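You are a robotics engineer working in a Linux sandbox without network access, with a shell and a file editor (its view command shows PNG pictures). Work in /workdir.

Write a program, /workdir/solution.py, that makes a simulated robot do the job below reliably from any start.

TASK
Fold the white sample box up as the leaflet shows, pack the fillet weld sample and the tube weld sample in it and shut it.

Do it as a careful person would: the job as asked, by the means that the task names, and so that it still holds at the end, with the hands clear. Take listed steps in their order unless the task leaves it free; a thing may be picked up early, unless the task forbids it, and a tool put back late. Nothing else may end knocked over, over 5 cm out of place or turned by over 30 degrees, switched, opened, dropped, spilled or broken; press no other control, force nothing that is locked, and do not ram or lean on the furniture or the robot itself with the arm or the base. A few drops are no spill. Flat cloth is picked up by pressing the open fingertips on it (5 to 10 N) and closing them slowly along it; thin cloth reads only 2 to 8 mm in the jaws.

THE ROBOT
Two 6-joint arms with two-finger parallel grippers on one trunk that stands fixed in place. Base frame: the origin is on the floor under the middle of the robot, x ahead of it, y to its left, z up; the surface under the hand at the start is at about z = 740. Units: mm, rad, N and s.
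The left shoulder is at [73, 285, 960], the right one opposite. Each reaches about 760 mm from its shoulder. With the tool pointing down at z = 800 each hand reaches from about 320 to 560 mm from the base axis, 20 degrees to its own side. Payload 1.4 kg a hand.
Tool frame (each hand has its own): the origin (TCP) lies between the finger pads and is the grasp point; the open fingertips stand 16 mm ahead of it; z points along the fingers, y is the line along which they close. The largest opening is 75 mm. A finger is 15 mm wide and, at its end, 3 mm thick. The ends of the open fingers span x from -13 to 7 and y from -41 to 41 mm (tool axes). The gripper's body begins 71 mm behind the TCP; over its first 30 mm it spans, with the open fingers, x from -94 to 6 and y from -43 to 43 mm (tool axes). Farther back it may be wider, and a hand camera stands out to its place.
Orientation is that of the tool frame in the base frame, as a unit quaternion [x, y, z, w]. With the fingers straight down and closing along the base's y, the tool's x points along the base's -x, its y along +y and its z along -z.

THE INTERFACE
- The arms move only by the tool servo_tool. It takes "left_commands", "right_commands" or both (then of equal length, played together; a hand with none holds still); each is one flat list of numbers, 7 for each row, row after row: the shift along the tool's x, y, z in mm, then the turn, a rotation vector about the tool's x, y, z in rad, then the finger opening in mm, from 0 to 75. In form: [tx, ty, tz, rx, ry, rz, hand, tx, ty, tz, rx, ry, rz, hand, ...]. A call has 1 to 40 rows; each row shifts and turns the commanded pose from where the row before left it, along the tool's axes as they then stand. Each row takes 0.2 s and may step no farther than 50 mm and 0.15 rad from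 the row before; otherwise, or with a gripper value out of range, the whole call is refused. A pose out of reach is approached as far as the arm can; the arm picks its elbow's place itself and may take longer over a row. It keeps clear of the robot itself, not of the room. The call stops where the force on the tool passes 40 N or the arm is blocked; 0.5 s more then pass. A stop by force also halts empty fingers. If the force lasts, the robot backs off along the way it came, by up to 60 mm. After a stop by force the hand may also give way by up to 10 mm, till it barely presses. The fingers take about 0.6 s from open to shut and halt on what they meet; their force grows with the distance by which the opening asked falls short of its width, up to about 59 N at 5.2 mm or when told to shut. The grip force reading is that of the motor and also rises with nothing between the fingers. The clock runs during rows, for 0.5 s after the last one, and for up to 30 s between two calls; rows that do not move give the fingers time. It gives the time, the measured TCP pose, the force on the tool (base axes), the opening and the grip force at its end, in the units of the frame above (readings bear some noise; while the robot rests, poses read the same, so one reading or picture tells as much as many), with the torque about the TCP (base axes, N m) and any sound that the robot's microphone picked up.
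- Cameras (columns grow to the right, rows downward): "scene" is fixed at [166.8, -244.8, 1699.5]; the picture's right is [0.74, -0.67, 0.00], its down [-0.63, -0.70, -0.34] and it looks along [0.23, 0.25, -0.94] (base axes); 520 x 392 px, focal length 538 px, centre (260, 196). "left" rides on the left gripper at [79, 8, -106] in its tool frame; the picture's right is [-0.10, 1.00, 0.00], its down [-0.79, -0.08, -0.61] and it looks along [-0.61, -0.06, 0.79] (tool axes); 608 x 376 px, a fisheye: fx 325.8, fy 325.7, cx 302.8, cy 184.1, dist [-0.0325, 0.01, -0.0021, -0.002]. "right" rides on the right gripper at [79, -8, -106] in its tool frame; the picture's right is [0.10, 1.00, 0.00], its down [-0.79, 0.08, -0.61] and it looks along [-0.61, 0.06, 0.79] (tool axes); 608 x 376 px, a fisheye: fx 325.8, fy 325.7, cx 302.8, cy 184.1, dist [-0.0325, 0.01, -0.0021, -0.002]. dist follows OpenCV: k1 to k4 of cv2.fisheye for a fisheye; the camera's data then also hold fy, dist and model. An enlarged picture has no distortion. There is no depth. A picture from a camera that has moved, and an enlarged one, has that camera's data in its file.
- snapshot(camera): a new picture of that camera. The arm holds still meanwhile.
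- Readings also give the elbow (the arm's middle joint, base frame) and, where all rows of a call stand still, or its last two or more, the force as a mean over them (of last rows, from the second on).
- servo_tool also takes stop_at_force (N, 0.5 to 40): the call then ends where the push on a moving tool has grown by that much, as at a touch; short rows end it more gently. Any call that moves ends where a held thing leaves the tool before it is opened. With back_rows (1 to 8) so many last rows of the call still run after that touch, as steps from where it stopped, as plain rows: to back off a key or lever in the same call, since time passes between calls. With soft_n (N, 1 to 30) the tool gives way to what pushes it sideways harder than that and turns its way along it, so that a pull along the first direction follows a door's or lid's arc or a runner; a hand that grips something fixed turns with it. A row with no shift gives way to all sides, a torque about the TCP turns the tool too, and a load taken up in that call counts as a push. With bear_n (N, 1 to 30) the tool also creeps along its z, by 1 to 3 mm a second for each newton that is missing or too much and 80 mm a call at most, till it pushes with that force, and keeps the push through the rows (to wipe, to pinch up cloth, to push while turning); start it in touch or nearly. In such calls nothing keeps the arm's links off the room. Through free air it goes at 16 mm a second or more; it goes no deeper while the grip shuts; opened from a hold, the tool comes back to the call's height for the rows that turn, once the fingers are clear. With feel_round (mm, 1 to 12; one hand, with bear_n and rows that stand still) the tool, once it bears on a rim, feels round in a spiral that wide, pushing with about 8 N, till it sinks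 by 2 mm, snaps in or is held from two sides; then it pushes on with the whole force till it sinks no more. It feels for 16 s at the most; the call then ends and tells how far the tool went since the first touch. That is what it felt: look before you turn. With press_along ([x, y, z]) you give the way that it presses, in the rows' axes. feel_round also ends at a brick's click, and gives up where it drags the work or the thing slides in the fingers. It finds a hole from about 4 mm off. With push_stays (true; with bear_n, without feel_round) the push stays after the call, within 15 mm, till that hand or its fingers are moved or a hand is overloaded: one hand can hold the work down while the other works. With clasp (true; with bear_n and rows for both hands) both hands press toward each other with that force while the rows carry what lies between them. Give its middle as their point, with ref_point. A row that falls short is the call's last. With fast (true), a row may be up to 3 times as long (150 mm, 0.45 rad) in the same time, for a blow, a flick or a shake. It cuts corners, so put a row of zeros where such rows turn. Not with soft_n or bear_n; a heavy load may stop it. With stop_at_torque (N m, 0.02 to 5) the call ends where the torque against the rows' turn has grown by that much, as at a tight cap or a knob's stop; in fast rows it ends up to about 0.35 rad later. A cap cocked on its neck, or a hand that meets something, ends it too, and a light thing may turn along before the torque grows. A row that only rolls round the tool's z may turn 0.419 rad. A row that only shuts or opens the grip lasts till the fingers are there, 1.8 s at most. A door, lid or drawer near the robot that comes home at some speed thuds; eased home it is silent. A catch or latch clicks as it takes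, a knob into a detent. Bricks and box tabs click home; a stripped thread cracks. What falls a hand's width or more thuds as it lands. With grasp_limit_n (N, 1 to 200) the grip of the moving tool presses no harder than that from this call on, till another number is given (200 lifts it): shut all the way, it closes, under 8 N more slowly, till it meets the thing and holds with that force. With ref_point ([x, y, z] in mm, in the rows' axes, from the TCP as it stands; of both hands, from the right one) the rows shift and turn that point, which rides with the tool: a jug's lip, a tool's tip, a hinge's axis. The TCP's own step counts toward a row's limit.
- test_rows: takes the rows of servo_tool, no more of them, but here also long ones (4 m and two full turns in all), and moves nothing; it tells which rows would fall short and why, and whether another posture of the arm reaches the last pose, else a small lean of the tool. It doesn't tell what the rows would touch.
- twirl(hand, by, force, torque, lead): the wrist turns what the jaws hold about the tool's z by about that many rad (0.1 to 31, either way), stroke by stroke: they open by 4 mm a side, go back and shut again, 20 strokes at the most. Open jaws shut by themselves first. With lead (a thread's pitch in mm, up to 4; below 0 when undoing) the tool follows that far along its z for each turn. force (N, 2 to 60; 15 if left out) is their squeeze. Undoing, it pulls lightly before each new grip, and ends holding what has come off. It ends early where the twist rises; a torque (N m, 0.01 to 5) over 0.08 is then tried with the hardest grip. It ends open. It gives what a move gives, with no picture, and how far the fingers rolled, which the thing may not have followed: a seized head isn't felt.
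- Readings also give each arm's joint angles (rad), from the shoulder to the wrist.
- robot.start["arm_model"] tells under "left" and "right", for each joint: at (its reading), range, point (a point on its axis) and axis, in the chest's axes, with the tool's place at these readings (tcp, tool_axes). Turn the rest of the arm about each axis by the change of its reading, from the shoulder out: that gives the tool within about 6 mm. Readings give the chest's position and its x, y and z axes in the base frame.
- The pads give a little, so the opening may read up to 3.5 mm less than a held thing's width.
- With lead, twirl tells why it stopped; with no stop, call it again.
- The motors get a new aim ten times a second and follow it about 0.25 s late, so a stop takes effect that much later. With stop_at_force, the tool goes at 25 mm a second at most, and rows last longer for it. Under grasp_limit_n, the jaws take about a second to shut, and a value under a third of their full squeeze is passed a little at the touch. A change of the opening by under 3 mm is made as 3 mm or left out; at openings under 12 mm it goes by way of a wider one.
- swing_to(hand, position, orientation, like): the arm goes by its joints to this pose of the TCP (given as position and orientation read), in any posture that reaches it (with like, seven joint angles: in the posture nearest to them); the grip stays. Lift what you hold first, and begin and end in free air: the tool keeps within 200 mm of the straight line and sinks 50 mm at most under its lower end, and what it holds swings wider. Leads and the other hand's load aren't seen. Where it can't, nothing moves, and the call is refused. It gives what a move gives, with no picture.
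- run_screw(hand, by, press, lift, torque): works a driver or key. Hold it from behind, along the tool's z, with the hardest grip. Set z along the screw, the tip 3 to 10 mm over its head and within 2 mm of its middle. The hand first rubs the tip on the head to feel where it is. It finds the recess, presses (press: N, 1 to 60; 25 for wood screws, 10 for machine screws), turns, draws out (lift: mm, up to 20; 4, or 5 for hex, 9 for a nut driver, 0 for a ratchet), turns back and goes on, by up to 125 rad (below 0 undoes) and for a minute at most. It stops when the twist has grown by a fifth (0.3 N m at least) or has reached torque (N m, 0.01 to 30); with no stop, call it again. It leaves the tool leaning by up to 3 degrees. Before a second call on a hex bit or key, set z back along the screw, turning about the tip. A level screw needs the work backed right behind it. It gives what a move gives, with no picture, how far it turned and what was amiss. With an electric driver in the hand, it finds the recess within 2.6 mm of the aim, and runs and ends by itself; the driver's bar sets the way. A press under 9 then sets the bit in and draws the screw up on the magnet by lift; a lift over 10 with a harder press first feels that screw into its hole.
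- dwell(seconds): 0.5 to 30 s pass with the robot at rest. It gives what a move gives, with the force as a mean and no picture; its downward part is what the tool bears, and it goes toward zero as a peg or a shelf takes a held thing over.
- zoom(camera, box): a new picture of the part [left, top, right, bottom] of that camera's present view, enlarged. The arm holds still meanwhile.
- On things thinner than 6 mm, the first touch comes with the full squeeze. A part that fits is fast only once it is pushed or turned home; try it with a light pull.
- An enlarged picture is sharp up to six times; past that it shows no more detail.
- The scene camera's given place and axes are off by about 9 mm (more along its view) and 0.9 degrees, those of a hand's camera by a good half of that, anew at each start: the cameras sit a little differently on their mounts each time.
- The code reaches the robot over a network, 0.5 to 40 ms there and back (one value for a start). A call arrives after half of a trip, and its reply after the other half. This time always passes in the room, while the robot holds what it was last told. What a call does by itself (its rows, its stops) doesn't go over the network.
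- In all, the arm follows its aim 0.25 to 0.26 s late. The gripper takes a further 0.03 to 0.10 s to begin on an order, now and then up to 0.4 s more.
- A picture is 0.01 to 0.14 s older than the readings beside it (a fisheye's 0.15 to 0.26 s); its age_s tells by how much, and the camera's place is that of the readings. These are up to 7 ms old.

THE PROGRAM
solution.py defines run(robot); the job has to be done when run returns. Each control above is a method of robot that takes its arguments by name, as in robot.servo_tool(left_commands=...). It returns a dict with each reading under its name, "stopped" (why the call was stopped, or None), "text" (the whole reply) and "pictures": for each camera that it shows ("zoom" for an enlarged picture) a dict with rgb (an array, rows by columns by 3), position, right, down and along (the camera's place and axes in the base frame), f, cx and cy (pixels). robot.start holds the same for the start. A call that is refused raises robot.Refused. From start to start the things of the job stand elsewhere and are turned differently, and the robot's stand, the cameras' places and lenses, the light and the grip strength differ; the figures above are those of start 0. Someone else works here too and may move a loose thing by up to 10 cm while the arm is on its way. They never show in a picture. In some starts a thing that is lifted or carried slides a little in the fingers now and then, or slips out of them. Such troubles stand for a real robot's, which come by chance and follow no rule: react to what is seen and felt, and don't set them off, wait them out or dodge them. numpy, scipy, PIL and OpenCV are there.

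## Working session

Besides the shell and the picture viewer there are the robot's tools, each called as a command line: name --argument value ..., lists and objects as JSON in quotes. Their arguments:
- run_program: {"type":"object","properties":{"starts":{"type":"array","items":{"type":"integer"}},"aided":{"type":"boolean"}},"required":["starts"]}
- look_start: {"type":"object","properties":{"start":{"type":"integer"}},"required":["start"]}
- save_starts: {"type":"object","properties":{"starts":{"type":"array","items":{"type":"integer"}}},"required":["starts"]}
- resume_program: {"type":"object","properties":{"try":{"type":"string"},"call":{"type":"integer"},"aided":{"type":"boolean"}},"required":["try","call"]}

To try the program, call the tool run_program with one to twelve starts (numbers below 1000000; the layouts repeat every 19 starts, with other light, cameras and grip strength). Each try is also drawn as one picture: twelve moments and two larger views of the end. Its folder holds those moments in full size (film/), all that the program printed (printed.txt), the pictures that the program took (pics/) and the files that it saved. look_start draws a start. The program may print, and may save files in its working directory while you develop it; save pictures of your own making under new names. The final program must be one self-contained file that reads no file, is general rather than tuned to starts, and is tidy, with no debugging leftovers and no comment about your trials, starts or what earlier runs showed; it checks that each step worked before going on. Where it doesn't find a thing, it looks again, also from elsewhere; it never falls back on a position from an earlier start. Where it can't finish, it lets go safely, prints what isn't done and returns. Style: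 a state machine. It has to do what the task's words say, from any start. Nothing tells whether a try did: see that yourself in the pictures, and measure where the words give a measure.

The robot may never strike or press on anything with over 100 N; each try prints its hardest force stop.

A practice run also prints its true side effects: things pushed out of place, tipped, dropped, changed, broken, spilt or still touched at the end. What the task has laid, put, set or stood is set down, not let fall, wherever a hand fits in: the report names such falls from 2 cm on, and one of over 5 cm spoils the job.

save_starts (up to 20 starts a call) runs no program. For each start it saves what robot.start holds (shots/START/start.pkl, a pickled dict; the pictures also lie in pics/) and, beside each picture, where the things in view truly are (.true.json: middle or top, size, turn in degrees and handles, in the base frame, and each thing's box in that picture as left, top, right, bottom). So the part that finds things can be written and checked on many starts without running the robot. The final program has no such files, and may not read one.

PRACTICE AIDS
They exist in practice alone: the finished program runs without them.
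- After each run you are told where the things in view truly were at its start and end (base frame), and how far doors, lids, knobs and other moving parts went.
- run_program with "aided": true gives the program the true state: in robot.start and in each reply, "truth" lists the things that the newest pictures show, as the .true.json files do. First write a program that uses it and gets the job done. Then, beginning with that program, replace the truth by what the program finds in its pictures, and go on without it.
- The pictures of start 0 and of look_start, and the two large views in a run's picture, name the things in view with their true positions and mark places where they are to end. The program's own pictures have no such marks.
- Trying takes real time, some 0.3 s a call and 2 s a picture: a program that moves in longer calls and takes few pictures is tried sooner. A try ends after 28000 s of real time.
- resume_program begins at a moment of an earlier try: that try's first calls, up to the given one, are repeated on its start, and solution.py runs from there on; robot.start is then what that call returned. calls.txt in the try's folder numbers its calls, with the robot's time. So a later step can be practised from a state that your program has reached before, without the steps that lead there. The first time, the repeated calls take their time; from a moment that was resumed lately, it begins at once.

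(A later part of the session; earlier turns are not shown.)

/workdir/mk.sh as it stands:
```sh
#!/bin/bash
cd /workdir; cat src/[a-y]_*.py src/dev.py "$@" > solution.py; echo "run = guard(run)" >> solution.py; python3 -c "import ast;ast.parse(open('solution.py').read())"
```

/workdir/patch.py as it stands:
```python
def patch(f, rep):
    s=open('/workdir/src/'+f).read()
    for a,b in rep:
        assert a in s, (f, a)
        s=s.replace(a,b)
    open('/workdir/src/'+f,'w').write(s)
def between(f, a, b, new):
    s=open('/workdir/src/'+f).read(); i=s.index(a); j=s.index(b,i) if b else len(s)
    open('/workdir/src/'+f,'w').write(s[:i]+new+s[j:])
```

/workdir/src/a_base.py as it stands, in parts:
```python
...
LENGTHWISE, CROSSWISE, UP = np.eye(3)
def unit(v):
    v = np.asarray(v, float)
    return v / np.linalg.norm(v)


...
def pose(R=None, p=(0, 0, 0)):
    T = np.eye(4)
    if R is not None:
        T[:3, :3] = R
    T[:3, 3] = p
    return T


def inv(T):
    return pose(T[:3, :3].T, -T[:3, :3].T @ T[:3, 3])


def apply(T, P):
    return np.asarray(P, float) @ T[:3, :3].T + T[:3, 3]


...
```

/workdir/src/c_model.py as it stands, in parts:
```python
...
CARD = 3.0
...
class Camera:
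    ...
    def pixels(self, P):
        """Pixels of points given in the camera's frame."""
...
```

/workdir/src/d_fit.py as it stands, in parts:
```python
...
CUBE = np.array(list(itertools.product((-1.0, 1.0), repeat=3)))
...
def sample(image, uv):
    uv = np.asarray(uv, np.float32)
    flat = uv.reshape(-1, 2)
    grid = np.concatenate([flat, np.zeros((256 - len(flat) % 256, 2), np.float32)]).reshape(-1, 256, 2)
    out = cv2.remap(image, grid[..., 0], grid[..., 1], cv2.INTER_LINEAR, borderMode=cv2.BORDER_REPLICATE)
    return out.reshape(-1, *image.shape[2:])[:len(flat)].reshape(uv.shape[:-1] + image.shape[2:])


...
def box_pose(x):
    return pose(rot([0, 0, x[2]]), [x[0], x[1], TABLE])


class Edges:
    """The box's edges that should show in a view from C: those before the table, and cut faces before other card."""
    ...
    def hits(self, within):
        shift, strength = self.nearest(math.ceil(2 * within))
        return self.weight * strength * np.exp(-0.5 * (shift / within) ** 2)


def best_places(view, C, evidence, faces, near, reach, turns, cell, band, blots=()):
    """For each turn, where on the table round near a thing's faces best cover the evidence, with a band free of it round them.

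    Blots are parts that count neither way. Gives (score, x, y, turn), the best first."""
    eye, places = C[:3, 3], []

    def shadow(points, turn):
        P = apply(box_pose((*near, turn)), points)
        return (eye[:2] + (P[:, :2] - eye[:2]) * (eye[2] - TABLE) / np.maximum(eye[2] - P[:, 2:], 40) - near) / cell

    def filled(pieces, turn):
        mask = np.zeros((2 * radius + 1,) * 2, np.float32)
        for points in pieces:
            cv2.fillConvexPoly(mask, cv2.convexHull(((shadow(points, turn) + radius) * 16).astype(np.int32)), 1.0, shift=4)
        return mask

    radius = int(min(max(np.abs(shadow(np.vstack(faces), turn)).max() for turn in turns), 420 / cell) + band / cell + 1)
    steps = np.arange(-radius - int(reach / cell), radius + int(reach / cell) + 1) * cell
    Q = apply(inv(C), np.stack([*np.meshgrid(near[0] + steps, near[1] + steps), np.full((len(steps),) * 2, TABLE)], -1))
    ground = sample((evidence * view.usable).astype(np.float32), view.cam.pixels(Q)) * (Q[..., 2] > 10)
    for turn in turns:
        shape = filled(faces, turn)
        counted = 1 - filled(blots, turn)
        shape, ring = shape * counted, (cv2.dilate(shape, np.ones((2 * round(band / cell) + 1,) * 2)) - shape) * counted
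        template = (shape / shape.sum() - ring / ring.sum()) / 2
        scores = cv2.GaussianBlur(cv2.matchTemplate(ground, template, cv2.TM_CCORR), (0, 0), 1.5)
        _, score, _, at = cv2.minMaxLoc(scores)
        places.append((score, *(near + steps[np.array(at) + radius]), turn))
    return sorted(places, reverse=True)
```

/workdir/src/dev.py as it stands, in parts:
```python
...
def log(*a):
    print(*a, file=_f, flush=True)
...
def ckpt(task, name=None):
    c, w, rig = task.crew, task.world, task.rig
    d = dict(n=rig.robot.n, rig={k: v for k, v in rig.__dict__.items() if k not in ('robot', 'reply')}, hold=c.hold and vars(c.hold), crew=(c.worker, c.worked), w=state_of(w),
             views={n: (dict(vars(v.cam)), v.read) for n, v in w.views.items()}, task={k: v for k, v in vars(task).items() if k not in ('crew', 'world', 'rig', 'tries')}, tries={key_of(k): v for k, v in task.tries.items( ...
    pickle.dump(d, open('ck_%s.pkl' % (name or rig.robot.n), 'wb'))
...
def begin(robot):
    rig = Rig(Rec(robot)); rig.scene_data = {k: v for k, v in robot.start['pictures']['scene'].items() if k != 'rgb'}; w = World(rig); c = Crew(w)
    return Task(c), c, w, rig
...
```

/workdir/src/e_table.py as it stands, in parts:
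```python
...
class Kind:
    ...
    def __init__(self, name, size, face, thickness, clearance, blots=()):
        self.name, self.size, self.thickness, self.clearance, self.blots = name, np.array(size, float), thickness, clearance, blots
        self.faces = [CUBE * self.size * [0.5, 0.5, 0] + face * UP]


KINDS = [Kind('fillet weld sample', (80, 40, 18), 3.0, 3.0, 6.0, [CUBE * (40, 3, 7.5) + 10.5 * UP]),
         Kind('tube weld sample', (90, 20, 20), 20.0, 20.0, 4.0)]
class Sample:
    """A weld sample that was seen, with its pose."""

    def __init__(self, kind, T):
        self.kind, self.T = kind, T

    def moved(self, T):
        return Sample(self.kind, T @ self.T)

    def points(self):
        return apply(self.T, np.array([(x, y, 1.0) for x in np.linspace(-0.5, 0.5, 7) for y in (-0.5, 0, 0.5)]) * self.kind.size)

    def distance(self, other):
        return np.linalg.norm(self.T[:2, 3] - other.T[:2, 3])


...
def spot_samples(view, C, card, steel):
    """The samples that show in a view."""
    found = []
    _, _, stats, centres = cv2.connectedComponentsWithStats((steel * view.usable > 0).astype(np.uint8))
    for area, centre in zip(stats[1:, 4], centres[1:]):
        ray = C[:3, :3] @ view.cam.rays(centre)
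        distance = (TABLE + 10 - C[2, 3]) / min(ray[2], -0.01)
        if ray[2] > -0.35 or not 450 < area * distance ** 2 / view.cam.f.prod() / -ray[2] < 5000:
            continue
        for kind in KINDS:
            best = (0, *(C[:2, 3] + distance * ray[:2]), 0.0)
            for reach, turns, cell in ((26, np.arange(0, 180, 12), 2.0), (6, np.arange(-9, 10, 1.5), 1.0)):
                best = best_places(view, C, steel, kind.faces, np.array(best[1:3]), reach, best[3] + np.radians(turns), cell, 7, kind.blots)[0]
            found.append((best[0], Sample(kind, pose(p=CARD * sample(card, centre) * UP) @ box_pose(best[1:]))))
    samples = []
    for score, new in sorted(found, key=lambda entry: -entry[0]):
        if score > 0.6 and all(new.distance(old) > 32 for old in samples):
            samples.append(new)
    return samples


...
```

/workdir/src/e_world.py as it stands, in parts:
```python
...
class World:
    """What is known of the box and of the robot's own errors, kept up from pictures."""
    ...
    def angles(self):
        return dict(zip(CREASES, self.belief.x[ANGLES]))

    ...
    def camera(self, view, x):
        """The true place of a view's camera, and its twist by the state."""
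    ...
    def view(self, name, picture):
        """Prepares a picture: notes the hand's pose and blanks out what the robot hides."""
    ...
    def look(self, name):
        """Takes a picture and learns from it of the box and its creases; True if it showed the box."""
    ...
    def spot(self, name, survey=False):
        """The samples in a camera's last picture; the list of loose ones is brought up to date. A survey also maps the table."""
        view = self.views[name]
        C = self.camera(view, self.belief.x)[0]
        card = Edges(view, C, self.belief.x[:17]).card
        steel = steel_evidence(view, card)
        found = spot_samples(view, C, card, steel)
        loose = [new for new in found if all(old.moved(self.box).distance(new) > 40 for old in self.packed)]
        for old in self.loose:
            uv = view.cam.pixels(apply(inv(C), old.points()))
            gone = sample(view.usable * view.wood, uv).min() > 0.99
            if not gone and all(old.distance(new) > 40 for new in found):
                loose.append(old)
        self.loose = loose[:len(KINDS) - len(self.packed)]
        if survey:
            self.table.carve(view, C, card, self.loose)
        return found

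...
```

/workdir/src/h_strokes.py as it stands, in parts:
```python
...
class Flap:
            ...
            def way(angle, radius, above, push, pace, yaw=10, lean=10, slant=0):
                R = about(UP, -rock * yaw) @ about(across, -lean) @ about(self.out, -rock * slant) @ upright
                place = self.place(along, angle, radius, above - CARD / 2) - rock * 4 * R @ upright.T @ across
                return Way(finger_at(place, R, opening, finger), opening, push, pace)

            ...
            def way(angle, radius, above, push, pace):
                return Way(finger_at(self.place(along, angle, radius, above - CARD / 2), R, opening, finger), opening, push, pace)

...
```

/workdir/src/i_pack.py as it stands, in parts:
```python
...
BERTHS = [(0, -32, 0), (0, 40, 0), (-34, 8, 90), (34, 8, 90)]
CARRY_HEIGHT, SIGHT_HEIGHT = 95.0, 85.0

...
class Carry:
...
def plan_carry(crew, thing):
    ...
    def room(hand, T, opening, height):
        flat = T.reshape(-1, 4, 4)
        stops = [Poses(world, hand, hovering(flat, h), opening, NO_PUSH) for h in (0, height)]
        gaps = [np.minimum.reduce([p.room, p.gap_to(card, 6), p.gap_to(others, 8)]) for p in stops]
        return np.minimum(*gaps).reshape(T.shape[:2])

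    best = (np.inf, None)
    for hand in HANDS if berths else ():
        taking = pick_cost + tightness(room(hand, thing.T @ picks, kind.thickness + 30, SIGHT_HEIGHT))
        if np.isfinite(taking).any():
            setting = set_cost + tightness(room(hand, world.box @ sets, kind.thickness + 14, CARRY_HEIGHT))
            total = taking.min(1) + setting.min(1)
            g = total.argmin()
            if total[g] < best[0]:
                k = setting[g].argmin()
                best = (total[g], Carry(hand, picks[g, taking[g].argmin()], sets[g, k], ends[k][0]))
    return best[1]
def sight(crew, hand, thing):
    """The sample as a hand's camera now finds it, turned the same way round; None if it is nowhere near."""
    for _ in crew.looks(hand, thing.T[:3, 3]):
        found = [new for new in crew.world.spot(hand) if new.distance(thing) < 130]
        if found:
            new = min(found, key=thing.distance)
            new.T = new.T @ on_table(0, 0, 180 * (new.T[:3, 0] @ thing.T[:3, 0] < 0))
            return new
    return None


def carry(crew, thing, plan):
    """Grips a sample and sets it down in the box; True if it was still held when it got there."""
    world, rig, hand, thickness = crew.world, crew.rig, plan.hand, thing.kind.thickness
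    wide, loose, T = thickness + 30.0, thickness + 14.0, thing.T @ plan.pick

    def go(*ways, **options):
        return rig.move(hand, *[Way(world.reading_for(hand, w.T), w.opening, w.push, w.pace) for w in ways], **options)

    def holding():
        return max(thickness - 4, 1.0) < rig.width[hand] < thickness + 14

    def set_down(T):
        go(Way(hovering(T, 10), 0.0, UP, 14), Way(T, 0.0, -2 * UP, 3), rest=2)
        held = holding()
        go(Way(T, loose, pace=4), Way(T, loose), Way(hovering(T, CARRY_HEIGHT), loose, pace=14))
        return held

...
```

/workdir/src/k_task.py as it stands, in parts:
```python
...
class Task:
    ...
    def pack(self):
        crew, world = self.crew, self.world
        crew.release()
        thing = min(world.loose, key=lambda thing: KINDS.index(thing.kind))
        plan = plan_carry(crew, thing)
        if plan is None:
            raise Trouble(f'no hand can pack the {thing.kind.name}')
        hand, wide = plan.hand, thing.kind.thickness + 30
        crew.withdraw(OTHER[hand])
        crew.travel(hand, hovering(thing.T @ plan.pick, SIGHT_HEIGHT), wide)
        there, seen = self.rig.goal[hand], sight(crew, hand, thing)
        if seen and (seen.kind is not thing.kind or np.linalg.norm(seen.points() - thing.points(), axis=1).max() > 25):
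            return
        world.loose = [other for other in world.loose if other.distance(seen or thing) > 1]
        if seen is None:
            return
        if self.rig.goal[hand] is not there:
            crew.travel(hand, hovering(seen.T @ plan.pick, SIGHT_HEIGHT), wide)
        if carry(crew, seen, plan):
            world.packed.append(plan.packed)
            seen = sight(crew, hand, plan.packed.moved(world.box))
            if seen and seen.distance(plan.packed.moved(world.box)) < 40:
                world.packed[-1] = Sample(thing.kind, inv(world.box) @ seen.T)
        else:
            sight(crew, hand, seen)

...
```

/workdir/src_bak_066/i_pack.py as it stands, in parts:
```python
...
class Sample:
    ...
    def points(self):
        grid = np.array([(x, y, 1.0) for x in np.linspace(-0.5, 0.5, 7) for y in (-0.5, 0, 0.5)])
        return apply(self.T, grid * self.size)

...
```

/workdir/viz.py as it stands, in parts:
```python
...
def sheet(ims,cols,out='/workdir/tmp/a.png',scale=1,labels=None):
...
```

run_program --starts '[0,2,6,14]' --aided true

```text
start 0: the program ran to its end; ended at 32 s after 35 calls; force stops 0; side effects: none; picture: runs/069_start0/film.png
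truly, at the start (base frame, mm): white sample box middle [299.0, 5.0, 741.0], turned 30.0 degrees; fillet weld sample middle [330.0, -248.0, 749.0], turned 37.0 degrees; white sample box inside top [298.0, 6.0, 743.0], turned 30.0 degrees; tube weld sample middle [493.0, -227.0, 751.0], turned -8.0 degrees; white sample box back wall middle [244.0, 101.0, 741.0], turned to -0.0 degrees (shut 90.0, open 0.0); white sample box left side middle [207.0, -48.0, 741.0], turned to -0.0 degrees (shut 90.0, open 0.0); white sample box right side middle [390.0, 57.0, 741.0], turned to -0.0 degrees (shut 90.0, open 0.0); white sample box left back ear middle [154.0, 46.0, 741.0], turned to 0.0 degrees (shut 90.0, open 0.0); white sample box front wall middle [354.0, -92.0, 741.0], turned to -0.0 degrees (shut 90.0, open 0.0); white sample box right back ear middle [337.0, 150.0, 741.0], turned to 0.0 degrees (shut 90.0, open 0.0); white sample box left front ear middle [261.0, -141.0, 741.0], turned to -0.0 degrees (shut 90.0, open 0.0); white sample box wall top middle [370.0, -120.0, 741.0], turned to -0.0 degrees (shut 90.0, open 0.0); white sample box right front ear middle [444.0, -36.0, 741.0], turned to -0.0 degrees (shut 90.0, open 0.0); white sample box lid middle [191.0, 192.0, 741.0], turned to -0.0 degrees (shut 90.0, open 0.0); white sample box inner wall middle [386.0, -147.0, 741.0], turned to -0.0 degrees (shut 90.0, open 0.0); white sample box left lid wing middle [108.0, 148.0, 741.0], turned to 0.0 degrees (shut 90.0, open 0.0)
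truly, at the end (base frame, mm): white sample box middle [299.0, 5.0, 741.0], turned 30.0 degrees; fillet weld sample middle [330.0, -248.0, 749.0], turned 37.0 degrees; white sample box inside top [298.0, 6.0, 743.0], turned 30.0 degrees; tube weld sample middle [493.0, -227.0, 751.0], turned -8.0 degrees; white sample box right lid wing middle [272.0, 242.0, 741.0], turned to 0.0 degrees (shut 90.0, open 0.0); white sample box lid flap middle [141.0, 280.0, 741.0], turned to 0.0 degrees (shut 90.0, open 0.0); white sample box lid middle [191.0, 192.0, 741.0], turned to -0.0 degrees (shut 90.0, open 0.0); white sample box right back ear middle [337.0, 150.0, 741.0], turned to 0.0 degrees (shut 90.0, open 0.0); white sample box left front ear middle [261.0, -141.0, 741.0], turned to -0.0 degrees (shut 90.0, open 0.0); white sample box inner wall middle [386.0, -147.0, 741.0], turned to -0.0 degrees (shut 90.0, open 0.0); white sample box wall top middle [370.0, -120.0, 741.0], turned to -0.0 degrees (shut 90.0, open 0.0); white sample box back wall middle [244.0, 101.0, 741.0], turned to -0.0 degrees (shut 90.0, open 0.0); white sample box front wall middle [354.0, -92.0, 741.0], turned to -0.0 degrees (shut 90.0, open 0.0); small ball finial middle [416.0, 570.0, 760.0], turned -90.0 degrees; white sample box left lid wing middle [108.0, 148.0, 741.0], turned to 0.0 degrees (shut 90.0, open 0.0); white sample box right side middle [390.0, 57.0, 741.0], turned to -0.0 degrees (shut 90.0, open 0.0)
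truly, parts that move: white sample box back wall turns from 90 (shut) to 0 (open) degrees: -0 at the start, -0 to -0 on the way, -0 at the end; white sample box left side turns from 90 (shut) to 0 (open) degrees: -0 at the start, -0 to -0 on the way, -0 at the end; white sample box right side turns from 90 (shut) to 0 (open) degrees: -0 at the start, -0 to -0 on the way, -0 at the end; white sample box left back ear turns from 90 (shut) to 0 (open) degrees: 0 at the start, 0 to 0 on the way, 0 at the end; white sample box front wall turns from 90 (shut) to 0 (open) degrees: -0 at the start, -0 to -0 on the way, -0 at the end; white sample box right back ear turns from 90 (shut) to 0 (open) degrees: 0 at the start, 0 to 0 on the way, 0 at the end; white sample box left front ear turns from 90 (shut) to 0 (open) degrees: -0 at the start, -0 to -0 on the way, -0 at the end; white sample box wall top turns from 90 (shut) to 0 (open) degrees: -0 at the start, -0 to -0 on the way, -0 at the end

start 2: the program ran to its end; ended at 34 s after 35 calls; force stops 0; side effects: none; picture: runs/069_start2/film.png
truly, at the start (base frame, mm): white sample box middle [417.0, 39.0, 741.0], turned 0.0 degrees; fillet weld sample middle [645.0, -259.0, 749.0], turned -50.0 degrees; white sample box inside top [417.0, 41.0, 743.0], turned 0.0 degrees; tube weld sample middle [253.0, -176.0, 751.0], turned 91.0 degrees; white sample box inner wall middle [416.0, -136.0, 741.0], turned to -0.0 degrees (shut 90.0, open 0.0); large ball finial middle [396.0, 520.0, 766.0], turned -90.0 degrees; white sample box wall top middle [416.0, -104.0, 741.0], turned to -0.0 degrees (shut 90.0, open 0.0); white sample box left front ear middle [311.0, -68.0, 741.0], turned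 to -0.0 degrees (shut 90.0, open 0.0); white sample box front wall middle [416.0, -71.0, 741.0], turned to -0.0 degrees (shut 90.0, open 0.0); white sample box lid flap middle [418.0, 356.0, 741.0], turned to 0.0 degrees (shut 90.0, open 0.0); white sample box left lid wing middle [323.0, 259.0, 741.0], turned to 0.0 degrees (shut 90.0, open 0.0); large ball finial middle [396.0, 590.0, 766.0], turned -90.0 degrees; small ball finial middle [466.0, 520.0, 760.0], turned -90.0 degrees; white sample box lid middle [418.0, 256.0, 741.0], turned to 0.0 degrees (shut 90.0, open 0.0); white sample box right front ear middle [522.0, -69.0, 741.0], turned to -0.0 degrees (shut 90.0, open 0.0); small ball finial middle [466.0, 590.0, 760.0], turned -90.0 degrees
truly, at the end (base frame, mm): white sample box middle [417.0, 39.0, 741.0], turned 0.0 degrees; fillet weld sample middle [645.0, -259.0, 749.0], turned -50.0 degrees; white sample box inside top [417.0, 41.0, 743.0], turned 0.0 degrees; tube weld sample middle [253.0, -176.0, 751.0], turned 91.0 degrees; white sample box left lid wing middle [323.0, 259.0, 741.0], turned to 0.0 degrees (shut 90.0, open 0.0); white sample box lid flap middle [418.0, 356.0, 741.0], turned to 0.0 degrees (shut 90.0, open 0.0); white sample box lid middle [418.0, 256.0, 741.0], turned to 0.0 degrees (shut 90.0, open 0.0); white sample box left back ear middle [312.0, 147.0, 741.0], turned to 0.0 degrees (shut 90.0, open 0.0); large ball finial middle [396.0, 520.0, 766.0], turned -90.0 degrees; white sample box back wall middle [417.0, 150.0, 741.0], turned to -0.0 degrees (shut 90.0, open 0.0); white sample box inner wall middle [416.0, -136.0, 741.0], turned to -0.0 degrees (shut 90.0, open 0.0); white sample box right lid wing middle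 [512.0, 259.0, 741.0], turned to 0.0 degrees (shut 90.0, open 0.0); small ball finial middle [466.0, 520.0, 760.0], turned -90.0 degrees; white sample box wall top middle [416.0, -104.0, 741.0], turned to -0.0 degrees (shut 90.0, open 0.0); large ball finial middle [396.0, 590.0, 766.0], turned -90.0 degrees; white sample box left front ear middle [311.0, -68.0, 741.0], turned to -0.0 degrees (shut 90.0, open 0.0)
truly, parts that move: white sample box inner wall turns from 90 (shut) to 0 (open) degrees: -0 at the start, -0 to -0 on the way, -0 at the end; white sample box wall top turns from 90 (shut) to 0 (open) degrees: -0 at the start, -0 to -0 on the way, -0 at the end; white sample box left front ear turns from 90 (shut) to 0 (open) degrees: -0 at the start, -0 to -0 on the way, -0 at the end; white sample box front wall turns from 90 (shut) to 0 (open) degrees: -0 at the start, -0 to -0 on the way, -0 at the end; white sample box lid flap turns from 90 (shut) to 0 (open) degrees: 0 at the start, 0 to 0 on the way, 0 at the end; white sample box left lid wing turns from 90 (shut) to 0 (open) degrees: 0 at the start, 0 to 0 on the way, 0 at the end; white sample box lid turns from 90 (shut) to 0 (open) degrees: 0 at the start, 0 to 0 on the way, 0 at the end; white sample box right front ear turns from 90 (shut) to 0 (open) degrees: -0 at the start, -0 to -0 on the way, -0 at the end

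start 6: the program ran to its end; ended at 30 s after 35 calls; force stops 0; side effects: none; picture: runs/069_start6/film.png
truly, at the start (base frame, mm): white sample box middle [429.0, -124.0, 741.0], turned -33.0 degrees; fillet weld sample middle [257.0, -386.0, 749.0], turned -132.0 degrees; white sample box inside top [430.0, -122.0, 743.0], turned -33.0 degrees; tube weld sample middle [350.0, -452.0, 751.0], turned -60.0 degrees; white sample box inner wall middle [334.0, -271.0, 741.0], turned to -0.0 degrees (shut 90.0, open 0.0); white sample box wall top middle [352.0, -244.0, 741.0], turned to -0.0 degrees (shut 90.0, open 0.0); white sample box front wall middle [369.0, -217.0, 741.0], turned to -0.0 degrees (shut 90.0, open 0.0); white sample box right front ear middle [460.0, -271.0, 741.0], turned to -0.0 degrees (shut 90.0, open 0.0); white sample box left front ear middle [282.0, -158.0, 741.0], turned to -0.0 degrees (shut 90.0, open 0.0); white sample box left lid wing middle [468.0, 112.0, 741.0], turned to 0.0 degrees (shut 90.0, open 0.0); white sample box left back ear middle [398.0, 24.0, 741.0], turned to 0.0 degrees (shut 90.0, open 0.0); white sample box right side middle [518.0, -181.0, 741.0], turned to -0.0 degrees (shut 90.0, open 0.0); white sample box left side middle [340.0, -67.0, 741.0], turned to -0.0 degrees (shut 90.0, open 0.0); white sample box lid flap middle [600.0, 143.0, 741.0], turned to 0.0 degrees (shut 90.0, open 0.0); white sample box lid middle [545.0, 58.0, 741.0], turned to 0.0 degrees (shut 90.0, open 0.0); leaflet middle [668.0, -362.0, 873.0], turned -148.0 degrees
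truly, at the end (base frame, mm): white sample box middle [429.0, -124.0, 741.0], turned -33.0 degrees; fillet weld sample middle [257.0, -386.0, 749.0], turned -132.0 degrees; white sample box inside top [430.0, -122.0, 743.0], turned -33.0 degrees; tube weld sample middle [350.0, -452.0, 751.0], turned -60.0 degrees; white sample box inner wall middle [334.0, -271.0, 741.0], turned to -0.0 degrees (shut 90.0, open 0.0); white sample box wall top middle [352.0, -244.0, 741.0], turned to -0.0 degrees (shut 90.0, open 0.0); white sample box front wall middle [369.0, -217.0, 741.0], turned to -0.0 degrees (shut 90.0, open 0.0); white sample box left front ear middle [282.0, -158.0, 741.0], turned to -0.0 degrees (shut 90.0, open 0.0); white sample box right front ear middle [460.0, -271.0, 741.0], turned to -0.0 degrees (shut 90.0, open 0.0); white sample box left lid wing middle [468.0, 112.0, 741.0], turned to 0.0 degrees (shut 90.0, open 0.0); white sample box left side middle [340.0, -67.0, 741.0], turned to -0.0 degrees (shut 90.0, open 0.0); white sample box right side middle [518.0, -181.0, 741.0], turned to -0.0 degrees (shut 90.0, open 0.0); white sample box left back ear middle [398.0, 24.0, 741.0], turned to 0.0 degrees (shut 90.0, open 0.0); leaflet middle [668.0, -362.0, 873.0], turned -148.0 degrees; white sample box lid flap middle [600.0, 143.0, 741.0], turned to 0.0 degrees (shut 90.0, open 0.0); white sample box lid middle [545.0, 58.0, 741.0], turned to 0.0 degrees (shut 90.0, open 0.0)
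truly, parts that move: white sample box inner wall turns from 90 (shut) to 0 (open) degrees: -0 at the start, -0 to -0 on the way, -0 at the end; white sample box wall top turns from 90 (shut) to 0 (open) degrees: -0 at the start, -0 to -0 on the way, -0 at the end; white sample box front wall turns from 90 (shut) to 0 (open) degrees: -0 at the start, -0 to -0 on the way, -0 at the end; white sample box right front ear turns from 90 (shut) to 0 (open) degrees: -0 at the start, -0 to -0 on the way, -0 at the end; white sample box left front ear turns from 90 (shut) to 0 (open) degrees: -0 at the start, -0 to -0 on the way, -0 at the end; white sample box left lid wing turns from 90 (shut) to 0 (open) degrees: 0 at the start, 0 to 0 on the way, 0 at the end; white sample box left back ear turns from 90 (shut) to 0 (open) degrees: 0 at the start, 0 to 0 on the way, 0 at the end; white sample box right side turns from 90 (shut) to 0 (open) degrees: -0 at the start, -0 to -0 on the way, -0 at the end

start 14: the program ran to its end; ended at 30 s after 32 calls; force stops 0; side effects: none; picture: runs/069_start14/film.png
truly, at the start (base frame, mm): white sample box middle [320.0, 123.0, 741.0], turned 47.0 degrees; fillet weld sample middle [470.0, -144.0, 749.0], turned 115.0 degrees; white sample box inside top [319.0, 124.0, 743.0], turned 47.0 degrees; tube weld sample middle [522.0, -62.0, 751.0], turned 93.0 degrees; white sample box back wall middle [239.0, 198.0, 741.0], turned to -0.0 degrees (shut 90.0, open 0.0); white sample box right side middle [392.0, 201.0, 741.0], turned to -0.0 degrees (shut 90.0, open 0.0); white sample box right back ear middle [313.0, 274.0, 741.0], turned to 0.0 degrees (shut 90.0, open 0.0); white sample box left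 side middle [249.0, 46.0, 741.0], turned to -0.0 degrees (shut 90.0, open 0.0); white sample box left back ear middle [170.0, 119.0, 741.0], turned to 0.0 degrees (shut 90.0, open 0.0); white sample box front wall middle [402.0, 48.0, 741.0], turned to -0.0 degrees (shut 90.0, open 0.0); white sample box lid middle [162.0, 270.0, 741.0], turned to 0.0 degrees (shut 90.0, open 0.0); white sample box right front ear middle [471.0, 127.0, 741.0], turned to -0.0 degrees (shut 90.0, open 0.0); white sample box right lid wing middle [223.0, 342.0, 741.0], turned to 0.0 degrees (shut 90.0, open 0.0); white sample box wall top middle [425.0, 26.0, 741.0], turned to -0.0 degrees (shut 90.0, open 0.0); white sample box left front ear middle [328.0, -28.0, 741.0], turned to -0.0 degrees (shut 90.0, open 0.0); white sample box left lid wing middle [95.0, 203.0, 741.0], turned to 0.0 degrees (shut 90.0, open 0.0)
truly, at the end (base frame, mm): white sample box middle [320.0, 123.0, 741.0], turned 47.0 degrees; fillet weld sample middle [470.0, -144.0, 749.0], turned 115.0 degrees; white sample box inside top [319.0, 124.0, 743.0], turned 47.0 degrees; tube weld sample middle [522.0, -62.0, 751.0], turned 93.0 degrees; white sample box right back ear middle [313.0, 274.0, 741.0], turned to 0.0 degrees (shut 90.0, open 0.0); white sample box right lid wing middle [223.0, 342.0, 741.0], turned to 0.0 degrees (shut 90.0, open 0.0); leaflet middle [454.0, 464.0, 873.0], turned -56.0 degrees; white sample box back wall middle [239.0, 198.0, 741.0], turned to -0.0 degrees (shut 90.0, open 0.0); white sample box lid middle [162.0, 270.0, 741.0], turned to 0.0 degrees (shut 90.0, open 0.0); white sample box right side middle [392.0, 201.0, 741.0], turned to -0.0 degrees (shut 90.0, open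 0.0); white sample box left lid wing middle [95.0, 203.0, 741.0], turned to 0.0 degrees (shut 90.0, open 0.0); white sample box left back ear middle [170.0, 119.0, 741.0], turned to 0.0 degrees (shut 90.0, open 0.0); white sample box right front ear middle [471.0, 127.0, 741.0], turned to -0.0 degrees (shut 90.0, open 0.0); white sample box left side middle [249.0, 46.0, 741.0], turned to -0.0 degrees (shut 90.0, open 0.0); white sample box front wall middle [402.0, 48.0, 741.0], turned to -0.0 degrees (shut 90.0, open 0.0); white sample box left front ear middle [328.0, -28.0, 741.0], turned to -0.0 degrees (shut 90.0, open 0.0)
truly, parts that move: white sample box back wall turns from 90 (shut) to 0 (open) degrees: -0 at the start, -0 to -0 on the way, -0 at the end; white sample box right side turns from 90 (shut) to 0 (open) degrees: -0 at the start, -0 to -0 on the way, -0 at the end; white sample box right back ear turns from 90 (shut) to 0 (open) degrees: 0 at the start, 0 to 0 on the way, 0 at the end; white sample box left side turns from 90 (shut) to 0 (open) degrees: -0 at the start, -0 to -0 on the way, -0 at the end; white sample box left back ear turns from 90 (shut) to 0 (open) degrees: 0 at the start, 0 to 0 on the way, 0 at the end; white sample box front wall turns from 90 (shut) to 0 (open) degrees: -0 at the start, -0 to -0 on the way, -0 at the end; white sample box lid turns from 90 (shut) to 0 (open) degrees: 0 at the start, 0 to 0 on the way, 0 at the end; white sample box right front ear turns from 90 (shut) to 0 (open) degrees: -0 at the start, -0 to -0 on the way, -0 at the end
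```

```bash
cd /workdir; ls runs | tail -4; for r in $(ls -d runs/*|tail -4); do echo $r; cat $r/log.txt | cut -c1-170; done
```

```text
069_start0
069_start14
069_start2
069_start6
runs/069_start0
STATE 0 t0 cpu0 survey
  look 5 s 0.98/155 err [1 9 0] 
  look   spot  tub/tub [-1 12] 0 fil/fil [ 3 11] -1 | loose 2
  look 8 l 0.93/154 err [-3  6  0] 
  look   spot  fil/tub [-6 -4] -1 | loose 2
  look 11 l 0.93/183 err [-4  4  0] 
  look   spot  fil/fil [-2  6] -1 fil/tub [-4 -5] 8 | loose 2
  look 14 l 0.97/50 err [-4  3  0] 
  look   spot  fil/tub [-5 -5] 0 | loose 2
  look 17 l 0.83/256 err [-5  1  0] 
  look 18 s 0.98/82 err [-5  1  0] 
  look   spot  tub/tub [-6  4] 0 fil/fil [-4  3] 0 | loose 2
  look 23 r 0.91/154 err [-4  0  0] 
  look   spot  fil/fil [-1  3] 0 tub/tub [-3  2] 0 | loose 2
  look 26 r 0.95/164 err [-4 -1  0] 
  look   spot  fil/fil [-2  3] 2 | loose 2
  look 29 r 0.99/49 err [-4 -1  0] 
  look   spot  tub/tub [-1  2] -1 | loose 2
  look 32 r 0.87/227 err [-5 -1  0] 
  look 33 s 0.98/86 err [-5 -1  0] 
  look   spot  fil/fil [-2  1] 0 tub/tub [-5  3] 0 | loose 2
END t32 True {'right', 'left'} [('fil', array([ 328., -247.])), ('tub', array([ 488., -224.]))] 1320 err [-5 -1  0]
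runs/069_start14
STATE 0 t0 cpu0 survey
  look 5 s FAIL err [100 -83 -47] 
  look 8 l 0.97/162 err [-7  5  1] 
  look   spot  fil/fil [-9 10] 2 tub/tub [-14  12] 3 | loose 2
  look 11 l 0.97/61 err [-11   4   0] 
  look   spot  fil/fil [-14   7] -1 tub/tub [-18   8] 0 | loose 2
  look 14 l 0.95/173 err [-14   0   0] 
  look 15 s 0.93/36 err [-12   0   0] 
  look 20 r 0.91/115 err [-11   0   1] 
  look 23 r 0.89/141 err [-9  1  1] 
  look   spot  fil/fil [-7  5] 2 fil/tub [5 2] 2 | loose 2
  look 26 r 0.93/56 err [-9  1  1] 
  look   spot  tub/tub [-13   3] 0 | loose 2
  look 29 r 0.86/195 err [-9  2  1] 
  look 30 s 0.98/39 err [-9  1  1] 
  look   spot  fil/fil [-7  5] 0 tub/tub [-10   3] 2 | loose 2
END t29 True {'left', 'right'} [('fil', array([ 463., -139.])), ('tub', array([512., -59.]))] 905 err [-9  1  1]
runs/069_start2
STATE 0 t0 cpu0 survey
  look 5 s FAIL err [3 1 0] 
  look 8 l 0.97/237 err [12  4  2] 
  look   spot  fil/fil [22 17] -2 fil/fil [ 78 456] -40 fil/tub [ 73 886] -1 | loose 2
  look 11 l 0.95/292 err [ 0 -1  0] 
  look   spot  tub/tub [2 1] -1 | loose 2
  look 14 l 0.95/137 err [1 0 0] 
  look   spot  fil/fil [1 4] -2 | loose 2
  look 17 l 0.89/215 err [-3 -3  0] 
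  look 18 s 0.97/54 err [-1  1  0] 
  look 23 r 0.93/134 err [-3 -1  0] 
  look   spot  fil/fil [-1  1] -1 tub/tub [-3  0] -1 | loose 2
  look 26 r 0.95/263 err [-4 -2  0] 
  look 29 r 0.95/91 err [-5 -2  0] 
  look   spot  fil/fil [-7 -2] -1 | loose 2
  look 32 r 0.91/226 err [-5 -2  0] 
  look 33 s 0.99/34 err [-5 -2  0] 
END t33 True {'right', 'left'} [('fil', array([ 638., -261.])), ('tub', array([ 250., -176.]))] 789 err [-5 -2  0]
runs/069_start6
STATE 0 t0 cpu0 survey
  look 5 s 0.98/201 err [ 4 10  1] 
  look   spot  fil/tub [0 1] 4 fil/fil [10  9] 6 | loose 2
  look 8 l 0.88/112 err [1 8 1] 
  look 11 l 0.93/250 err [-4  7  1] 
  look 14 l 0.93/124 err [-4  7  1] 
  look 17 l 0.79/261 err [-5  6  1] 
  look 18 s 0.98/177 err [-5  6  1] 
  look 23 r 0.92/204 err [1 9 1] 
  look   spot  tub/tub [7 9] 2 | loose 2
  look 26 r 0.90/237 err [ 5 10  2] 
  look   spot  tub/tub [14  8] 2 | loose 2
  look 29 r 0.90/131 err [ 5 10  2] 
  look 32 r 0.83/260 err [ 6 10  2] 
  look 33 s 0.98/182 err [ 6 10  2] 
END t30 True {'left', 'right'} [('tub', array([ 364., -444.])), ('fil', array([ 267., -377.]))] 932 err [ 6 10  2]
```

```bash
cd /workdir && cat > pv.py <<'E'
from viz import *
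import time
class FR: pass
def set_state(w, d):
    d = copy.deepcopy(d); w.belief.__dict__.update(d.pop('belief')); w.table.__dict__.update(d.pop('table', {}))
    for k in ('loose', 'packed'): d[k] = [Sample(KINDS[i], T) for i, T in d[k]]
    w.__dict__.update(d)
def load(f):
    d = pickle.load(open(glob.glob(f if f[0]=='/' else '/workdir/runs/'+f)[0], 'rb')); rig = FR(); rig.at, rig.width = d['at'], d['width']; rig.snap = lambda n: d['pic']
    w = World(rig); set_state(w, d['state'])
    return d, w
def overlay(w, v, x, s=1):
    e = Edges(v, w.camera(v, x)[0], x[:17]); h = e.hits(1.5) / e.weight
    im = cv2.resize(np.clip(v.cam.rgb * (190 / np.percentile(v.cam.rgb, 97)), 0, 255).astype(np.uint8), None, fx=s, fy=s)
    for p, k in zip(e.uv, h): cv2.circle(im, tuple(int(u) for u in (p + .5) * s), 1, (0, 255, 0) if k > 0.5 else (255, 0, 0), -1)
    return im
def show(files, cols=3, s=1, scale=1):
    ims = []
    for f in files:
        d, w = load(f); w.look(d['cam']); ims.append(overlay(w, w.views[d['cam']], w.belief.x, s))
    sheet(ims, cols, scale=scale, labels=[f.split('/')[-1][:5] for f in files])
E
python3 -c "
from pv import *
show(['069_start2/d008*','069_start2/d023*','069_start6/d017*','069_start6/d023*'],2)"
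```

```text
(no output)
```

View /workdir/tmp/a.png

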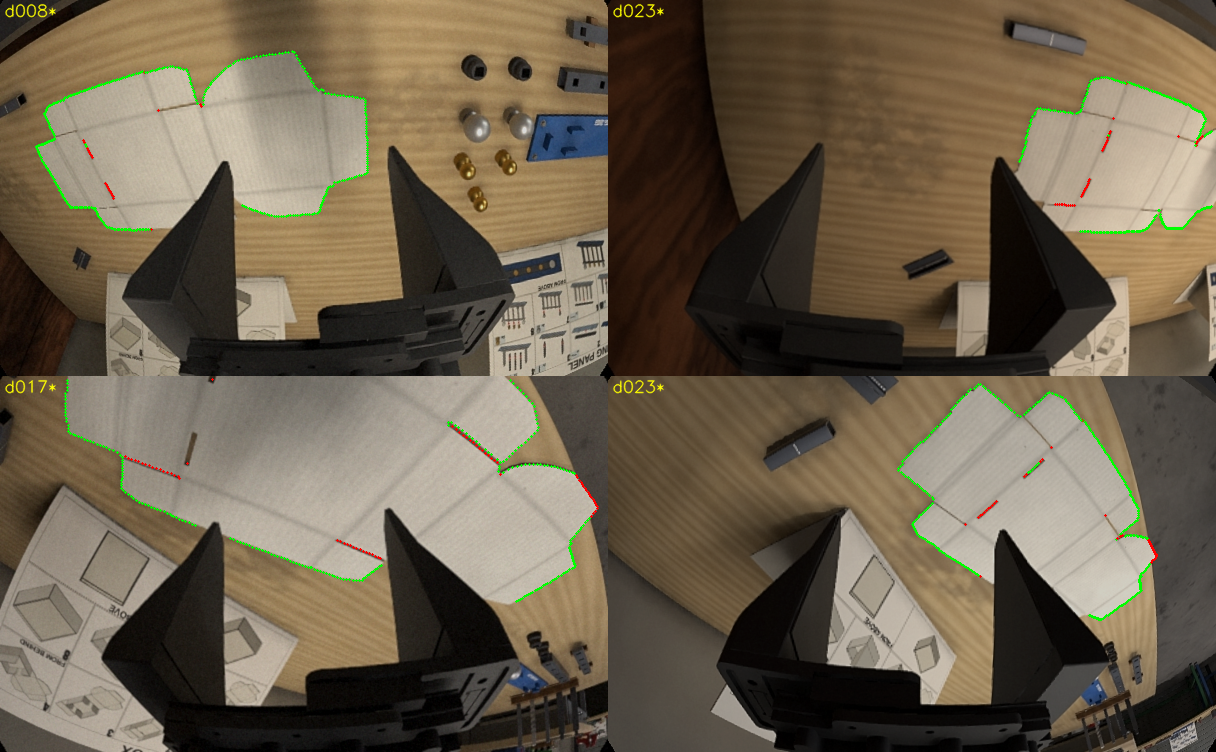

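```bash
cd /workdir && python3 - <<'E'
from patch import *
patch('e_table.py',[
('''    """A weld sample that was seen, with its pose."""

    def __init__(self, kind, T):
        self.kind, self.T = kind, T
''','''    """A weld sample that was seen, with its pose and how well its shape fitted."""

    def __init__(self, kind, T, score=0.0):
        self.kind, self.T, self.score = kind, T, score
'''),
('''            found.append((best[0], Sample(kind, pose(p=CARD * sample(card, centre) * UP) @ box_pose(best[1:]))))
''','''            found.append(Sample(kind, pose(p=CARD * sample(card, centre) * UP) @ box_pose(best[1:]), best[0]))
'''),
('''    for score, new in sorted(found, key=lambda entry: -entry[0]):
        if score > 0.6 and''','''    for new in sorted(found, key=lambda new: -new.score):
        if new.score > 0.6 and'''),
])
E
cat > t36.py <<'E'
from pv import *
LAY={}
for r in sys.argv[1:]:
  for R in sorted(glob.glob('/workdir/runs/'+r)):
    print(R[14:])
    for f in sorted(glob.glob(R+'/d0[0-3]*.pkl')):
        d,w=load(f)
        if not w.look(d['cam']) and not w.found: continue
        th={n:t for n,t in d['truth'].items() if 'weld sample' in n}; out=''
        C=w.camera(w.views[d['cam']],w.belief.x)[0]
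        for s in w.spot(d['cam']):
            n=[n for n in th if np.linalg.norm(th[n]['centre'][:2]-s.T[:2,3])<35]
            v=s.T[:3,3]-C[:3,3]
            out+=' %s/%s %.2f d%d e%.1f%s;'%(s.kind.name[:3],n[0][:3] if n else 'FALSE',s.score,np.linalg.norm(v),-unit(v)[2],'' if n else s.T[:2,3].round())
        if out: print('  ',d['cam'][0],out)
E
python3 t36.py '069*'
```

```text
069_start0
   s  tub/tub 0.83 d1017 e0.9; fil/fil 0.78 d977 e1.0;
   l  fil/tub 0.70 d729 e0.5;
   l  fil/fil 0.81 d522 e0.7; fil/tub 0.70 d566 e0.6;
   l  fil/tub 0.76 d663 e0.6;
   l  fil/fil 0.89 d366 e0.6;
   s  tub/tub 0.83 d1019 e0.9; fil/fil 0.65 d980 e1.0;
   r  fil/fil 0.88 d395 e0.9; tub/tub 0.74 d475 e0.8;
   r  fil/fil 0.85 d387 e0.9;
   r  tub/tub 0.60 d449 e0.9;
   r  fil/fil 0.90 d359 e0.7;
   s  fil/fil 0.86 d981 e1.0; tub/tub 0.83 d1020 e0.9;
069_start14
   l  fil/fil 0.77 d649 e0.6; tub/tub 0.63 d612 e0.6;
   l  fil/fil 0.82 d590 e0.7; tub/tub 0.72 d553 e0.7;
   r  fil/fil 0.84 d421 e0.8; fil/tub 0.63 d464 e0.8;
   r  tub/tub 0.68 d497 e0.8;
   r  fil/tub 0.80 d349 e0.6;
   s  fil/fil 0.79 d1053 e0.9; tub/tub 0.75 d1098 e0.9;
069_start2
   l  fil/fil 0.71 d820 e0.4; fil/FALSE 0.63 d644 e0.6[723. 197.]; fil/FALSE 0.60 d533 e0.7[326. 710.];
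   l  tub/tub 0.79 d475 e0.7;
   l  fil/fil 0.76 d748 e0.5;
   r  fil/fil 0.85 d564 e0.6; tub/tub 0.82 d390 e0.9;
   r  fil/fil 0.78 d520 e0.7;
069_start6
   s  fil/tub 0.72 d1267 e0.5; fil/fil 0.67 d1224 e0.6;
   r  tub/tub 0.83 d398 e0.9;
   r  tub/tub 0.81 d482 e0.7;
```

```bash
cd /workdir && python3 - <<'E'
from patch import *
patch('d_fit.py',[
('def best_places(view, C, evidence, faces, near, reach, turns, cell, band, blots=()):','def best_places(view, C, evidence, faces, near, reach, turns, cell, band, flanks=(), blots=()):'),
('''    Blots are parts that count neither way. Gives''','''    Flanks under the faces and blots over them count neither way. Gives'''),
('''        shape = filled(faces, turn)
        counted = 1 - filled(blots, turn)
        shape, ring = shape * counted, (cv2.dilate(shape, np.ones((2 * round(band / cell) + 1,) * 2)) - shape) * counted
''','''        shape, body = filled(faces, turn) * (1 - filled(blots, turn)), filled([*faces, *flanks, *blots], turn)
        ring = cv2.dilate(body, np.ones((2 * round(band / cell) + 1,) * 2)) - body
'''),
])
patch('e_table.py',[
('''        self.faces = [CUBE * self.size * [0.5, 0.5, 0] + face * UP]
''','''        self.faces = [CUBE * self.size * [0.5, 0.5, 0] + face * UP]
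        self.flanks = [CUBE * [*self.size[:2] / 2, face / 2] + face / 2 * UP]
'''),
('''                best = best_places(view, C, steel, kind.faces, np.array(best[1:3]), reach, best[3] + np.radians(turns), cell, 7, kind.blots)[0]''',
'''                best = best_places(view, C, steel, kind.faces, np.array(best[1:3]), reach, best[3] + np.radians(turns), cell, 7,
                                   kind.flanks, kind.blots)[0]'''),
])
E
sed -i "s/'' if n else s.T\[:2,3\].round())/(s.T[:2,3]-th[n[0]]['centre'][:2]-(w.belief.x[:2]-d['truth'].get('white sample box',{'centre':w.belief.x})['centre'][:2])).round() if n else s.T[:2,3].round())/" t36.py; python3 t36.py '069*'
```

```text
069_start0
   s  tub/tub 0.86 d1017 e0.9[-1.  3.]; fil/fil 0.78 d977 e1.0[2. 3.];
   l  tub/tub 0.87 d712 e0.5[-3. 11.];
   l  tub/tub 0.90 d553 e0.6[-3.  9.]; fil/fil 0.87 d523 e0.7[3. 1.];
   l  tub/tub 0.89 d649 e0.6[-2. 10.];
   l  fil/fil 0.94 d367 e0.6[3. 1.];
   s  tub/tub 0.86 d1020 e0.9[0. 4.]; fil/fil 0.65 d980 e1.0[3. 3.];
   r  fil/fil 0.89 d395 e0.9[3. 3.]; tub/tub 0.80 d476 e0.8[2. 3.];
   r  fil/fil 0.85 d387 e0.9[3. 3.];
   r  fil/fil 0.95 d360 e0.7[3. 1.];
   s  fil/fil 0.86 d981 e1.0[3. 3.]; tub/tub 0.86 d1020 e0.9[1. 4.];
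069_start14
   l  tub/tub 0.88 d615 e0.6[-4.  6.]; fil/fil 0.77 d650 e0.6[-0.  5.];
   l  tub/tub 0.90 d555 e0.7[-5.  4.]; fil/fil 0.82 d590 e0.7[-3.  4.];
   r  fil/fil 0.85 d421 e0.8[3. 3.]; tub/tub 0.84 d455 e0.8[-1.  3.];
   r  tub/tub 0.91 d499 e0.8[-2.  3.];
   r  fil/tub 0.85 d351 e0.6[15.  7.];
   s  tub/tub 0.88 d1099 e0.9[-0.  4.]; fil/fil 0.80 d1054 e0.9[3. 4.];
069_start2
   l  fil/fil 0.72 d820 e0.4[ 9. 13.]; tub/FALSE 0.69 d518 e0.7[246. 705.]; tub/FALSE 0.67 d535 e0.7[321. 714.]; tub/FALSE 0.63 d626 e0.6[701. 198.];
   l  tub/tub 0.83 d475 e0.7[2. 1.];
   l  fil/fil 0.77 d749 e0.5[1. 3.];
   l  tub/fil 0.62 d472 e0.5[-25.  13.];
   s  tub/FALSE 0.62 d2773 e0.6[ 531. -588.];
   r  fil/fil 0.90 d566 e0.6[4. 3.]; tub/tub 0.88 d391 e0.9[1. 2.];
   r  fil/fil 0.80 d521 e0.7[-1. -1.];
069_start6
   s  tub/tub 0.89 d1250 e0.6[8. 9.]; tub/fil 0.74 d1209 e0.6[13. 17.];
   l  tub/FALSE 0.73 d684 e0.6[778. 534.]; tub/FALSE 0.67 d736 e0.5[899. 372.];
   r  tub/tub 0.87 d399 e0.9[ 7. -0.];
   r  tub/tub 0.88 d481 e0.7[8. 0.];
   s  tub/fil 0.68 d1210 e0.6[13. 15.];
```

```bash
cd /workdir && python3 - <<'E'
from patch import *
between('e_world.py','        loose = [new for new in found if all(old.moved','        if survey:','''        loose = [new for new in found if all(old.moved(self.box).distance(new) > 40 for old in self.packed)]
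        for old in self.loose:
            uv = view.cam.pixels(apply(inv(C), old.points()))
            gone = sample(view.usable * view.wood, uv).min() > 0.99
            if not gone and all(old.distance(new) > 40 or (survey and new.score < old.score - 0.05) for new in found):
                loose = [new for new in loose if old.distance(new) > 40] + [old]
        self.loose = sorted(loose, key=lambda thing: -thing.score)
''')
patch('i_pack.py',[
('CARRY_HEIGHT, SIGHT_HEIGHT = 95.0, 85.0','CARRY_HEIGHT, SIGHT_HEIGHT, PICK_OPENING = 95.0, 85.0, 50.0'),
('kind.thickness + 30, SIGHT_HEIGHT','PICK_OPENING, SIGHT_HEIGHT'),
('''if new.distance(thing) < 130]''','''if new.distance(thing) < 130 and new.score > 0.7]'''),
('''    world, rig, hand, thickness = crew.world, crew.rig, plan.hand, thing.kind.thickness
    wide, loose, T = thickness + 30.0, thickness + 14.0, thing.T @ plan.pick
''','''    world, rig, hand, wide, T = crew.world, crew.rig, plan.hand, PICK_OPENING, thing.T @ plan.pick
'''),
('''        return max(thickness - 4, 1.0) < rig.width[hand] < thickness + 14
''','''        return 1.0 < rig.width[hand] < 42
'''),
('''        held = holding()
''','''        held, loose = holding(), rig.width[hand] + 15
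'''),
])
patch('k_task.py',[
('thing = min(world.loose, key','thing = min(world.loose[:len(KINDS) - len(world.packed)], key'),
('''        hand, wide = plan.hand, thing.kind.thickness + 30
''','''        hand, wide = plan.hand, PICK_OPENING
'''),
('''        if seen and (seen.kind is not thing.kind or np.linalg.norm(seen.points() - thing.points(), axis=1).max() > 25):
''','''        if seen and np.linalg.norm(Sample(thing.kind, seen.T).points() - thing.points(), axis=1).max() > 25:
'''),
])
E
cat > exp19.py <<'E'


def run(robot):
    task, c, w, rig = begin(robot)
    why = task.run()
    ckpt(task, 'end')
    log('END t%d cpu%d' % (rig.robot.t, _time.process_time()), why, angles(rig.reply, True))
E
cat > lg.sh <<'E'
#!/bin/bash
# usage: lg.sh N_last_runs [all]
cd /workdir
for r in $(ls -dt runs/*|head -${1:-1}|sort); do echo "## $r"; if [ -z "$2" ]; then grep -v "^  look" $r/log.txt; else cat $r/log.txt; fi | cut -c1-${W:-170}; done
E
chmod +x lg.sh; ./mk.sh exp19.py
```

```text
(no output)
```

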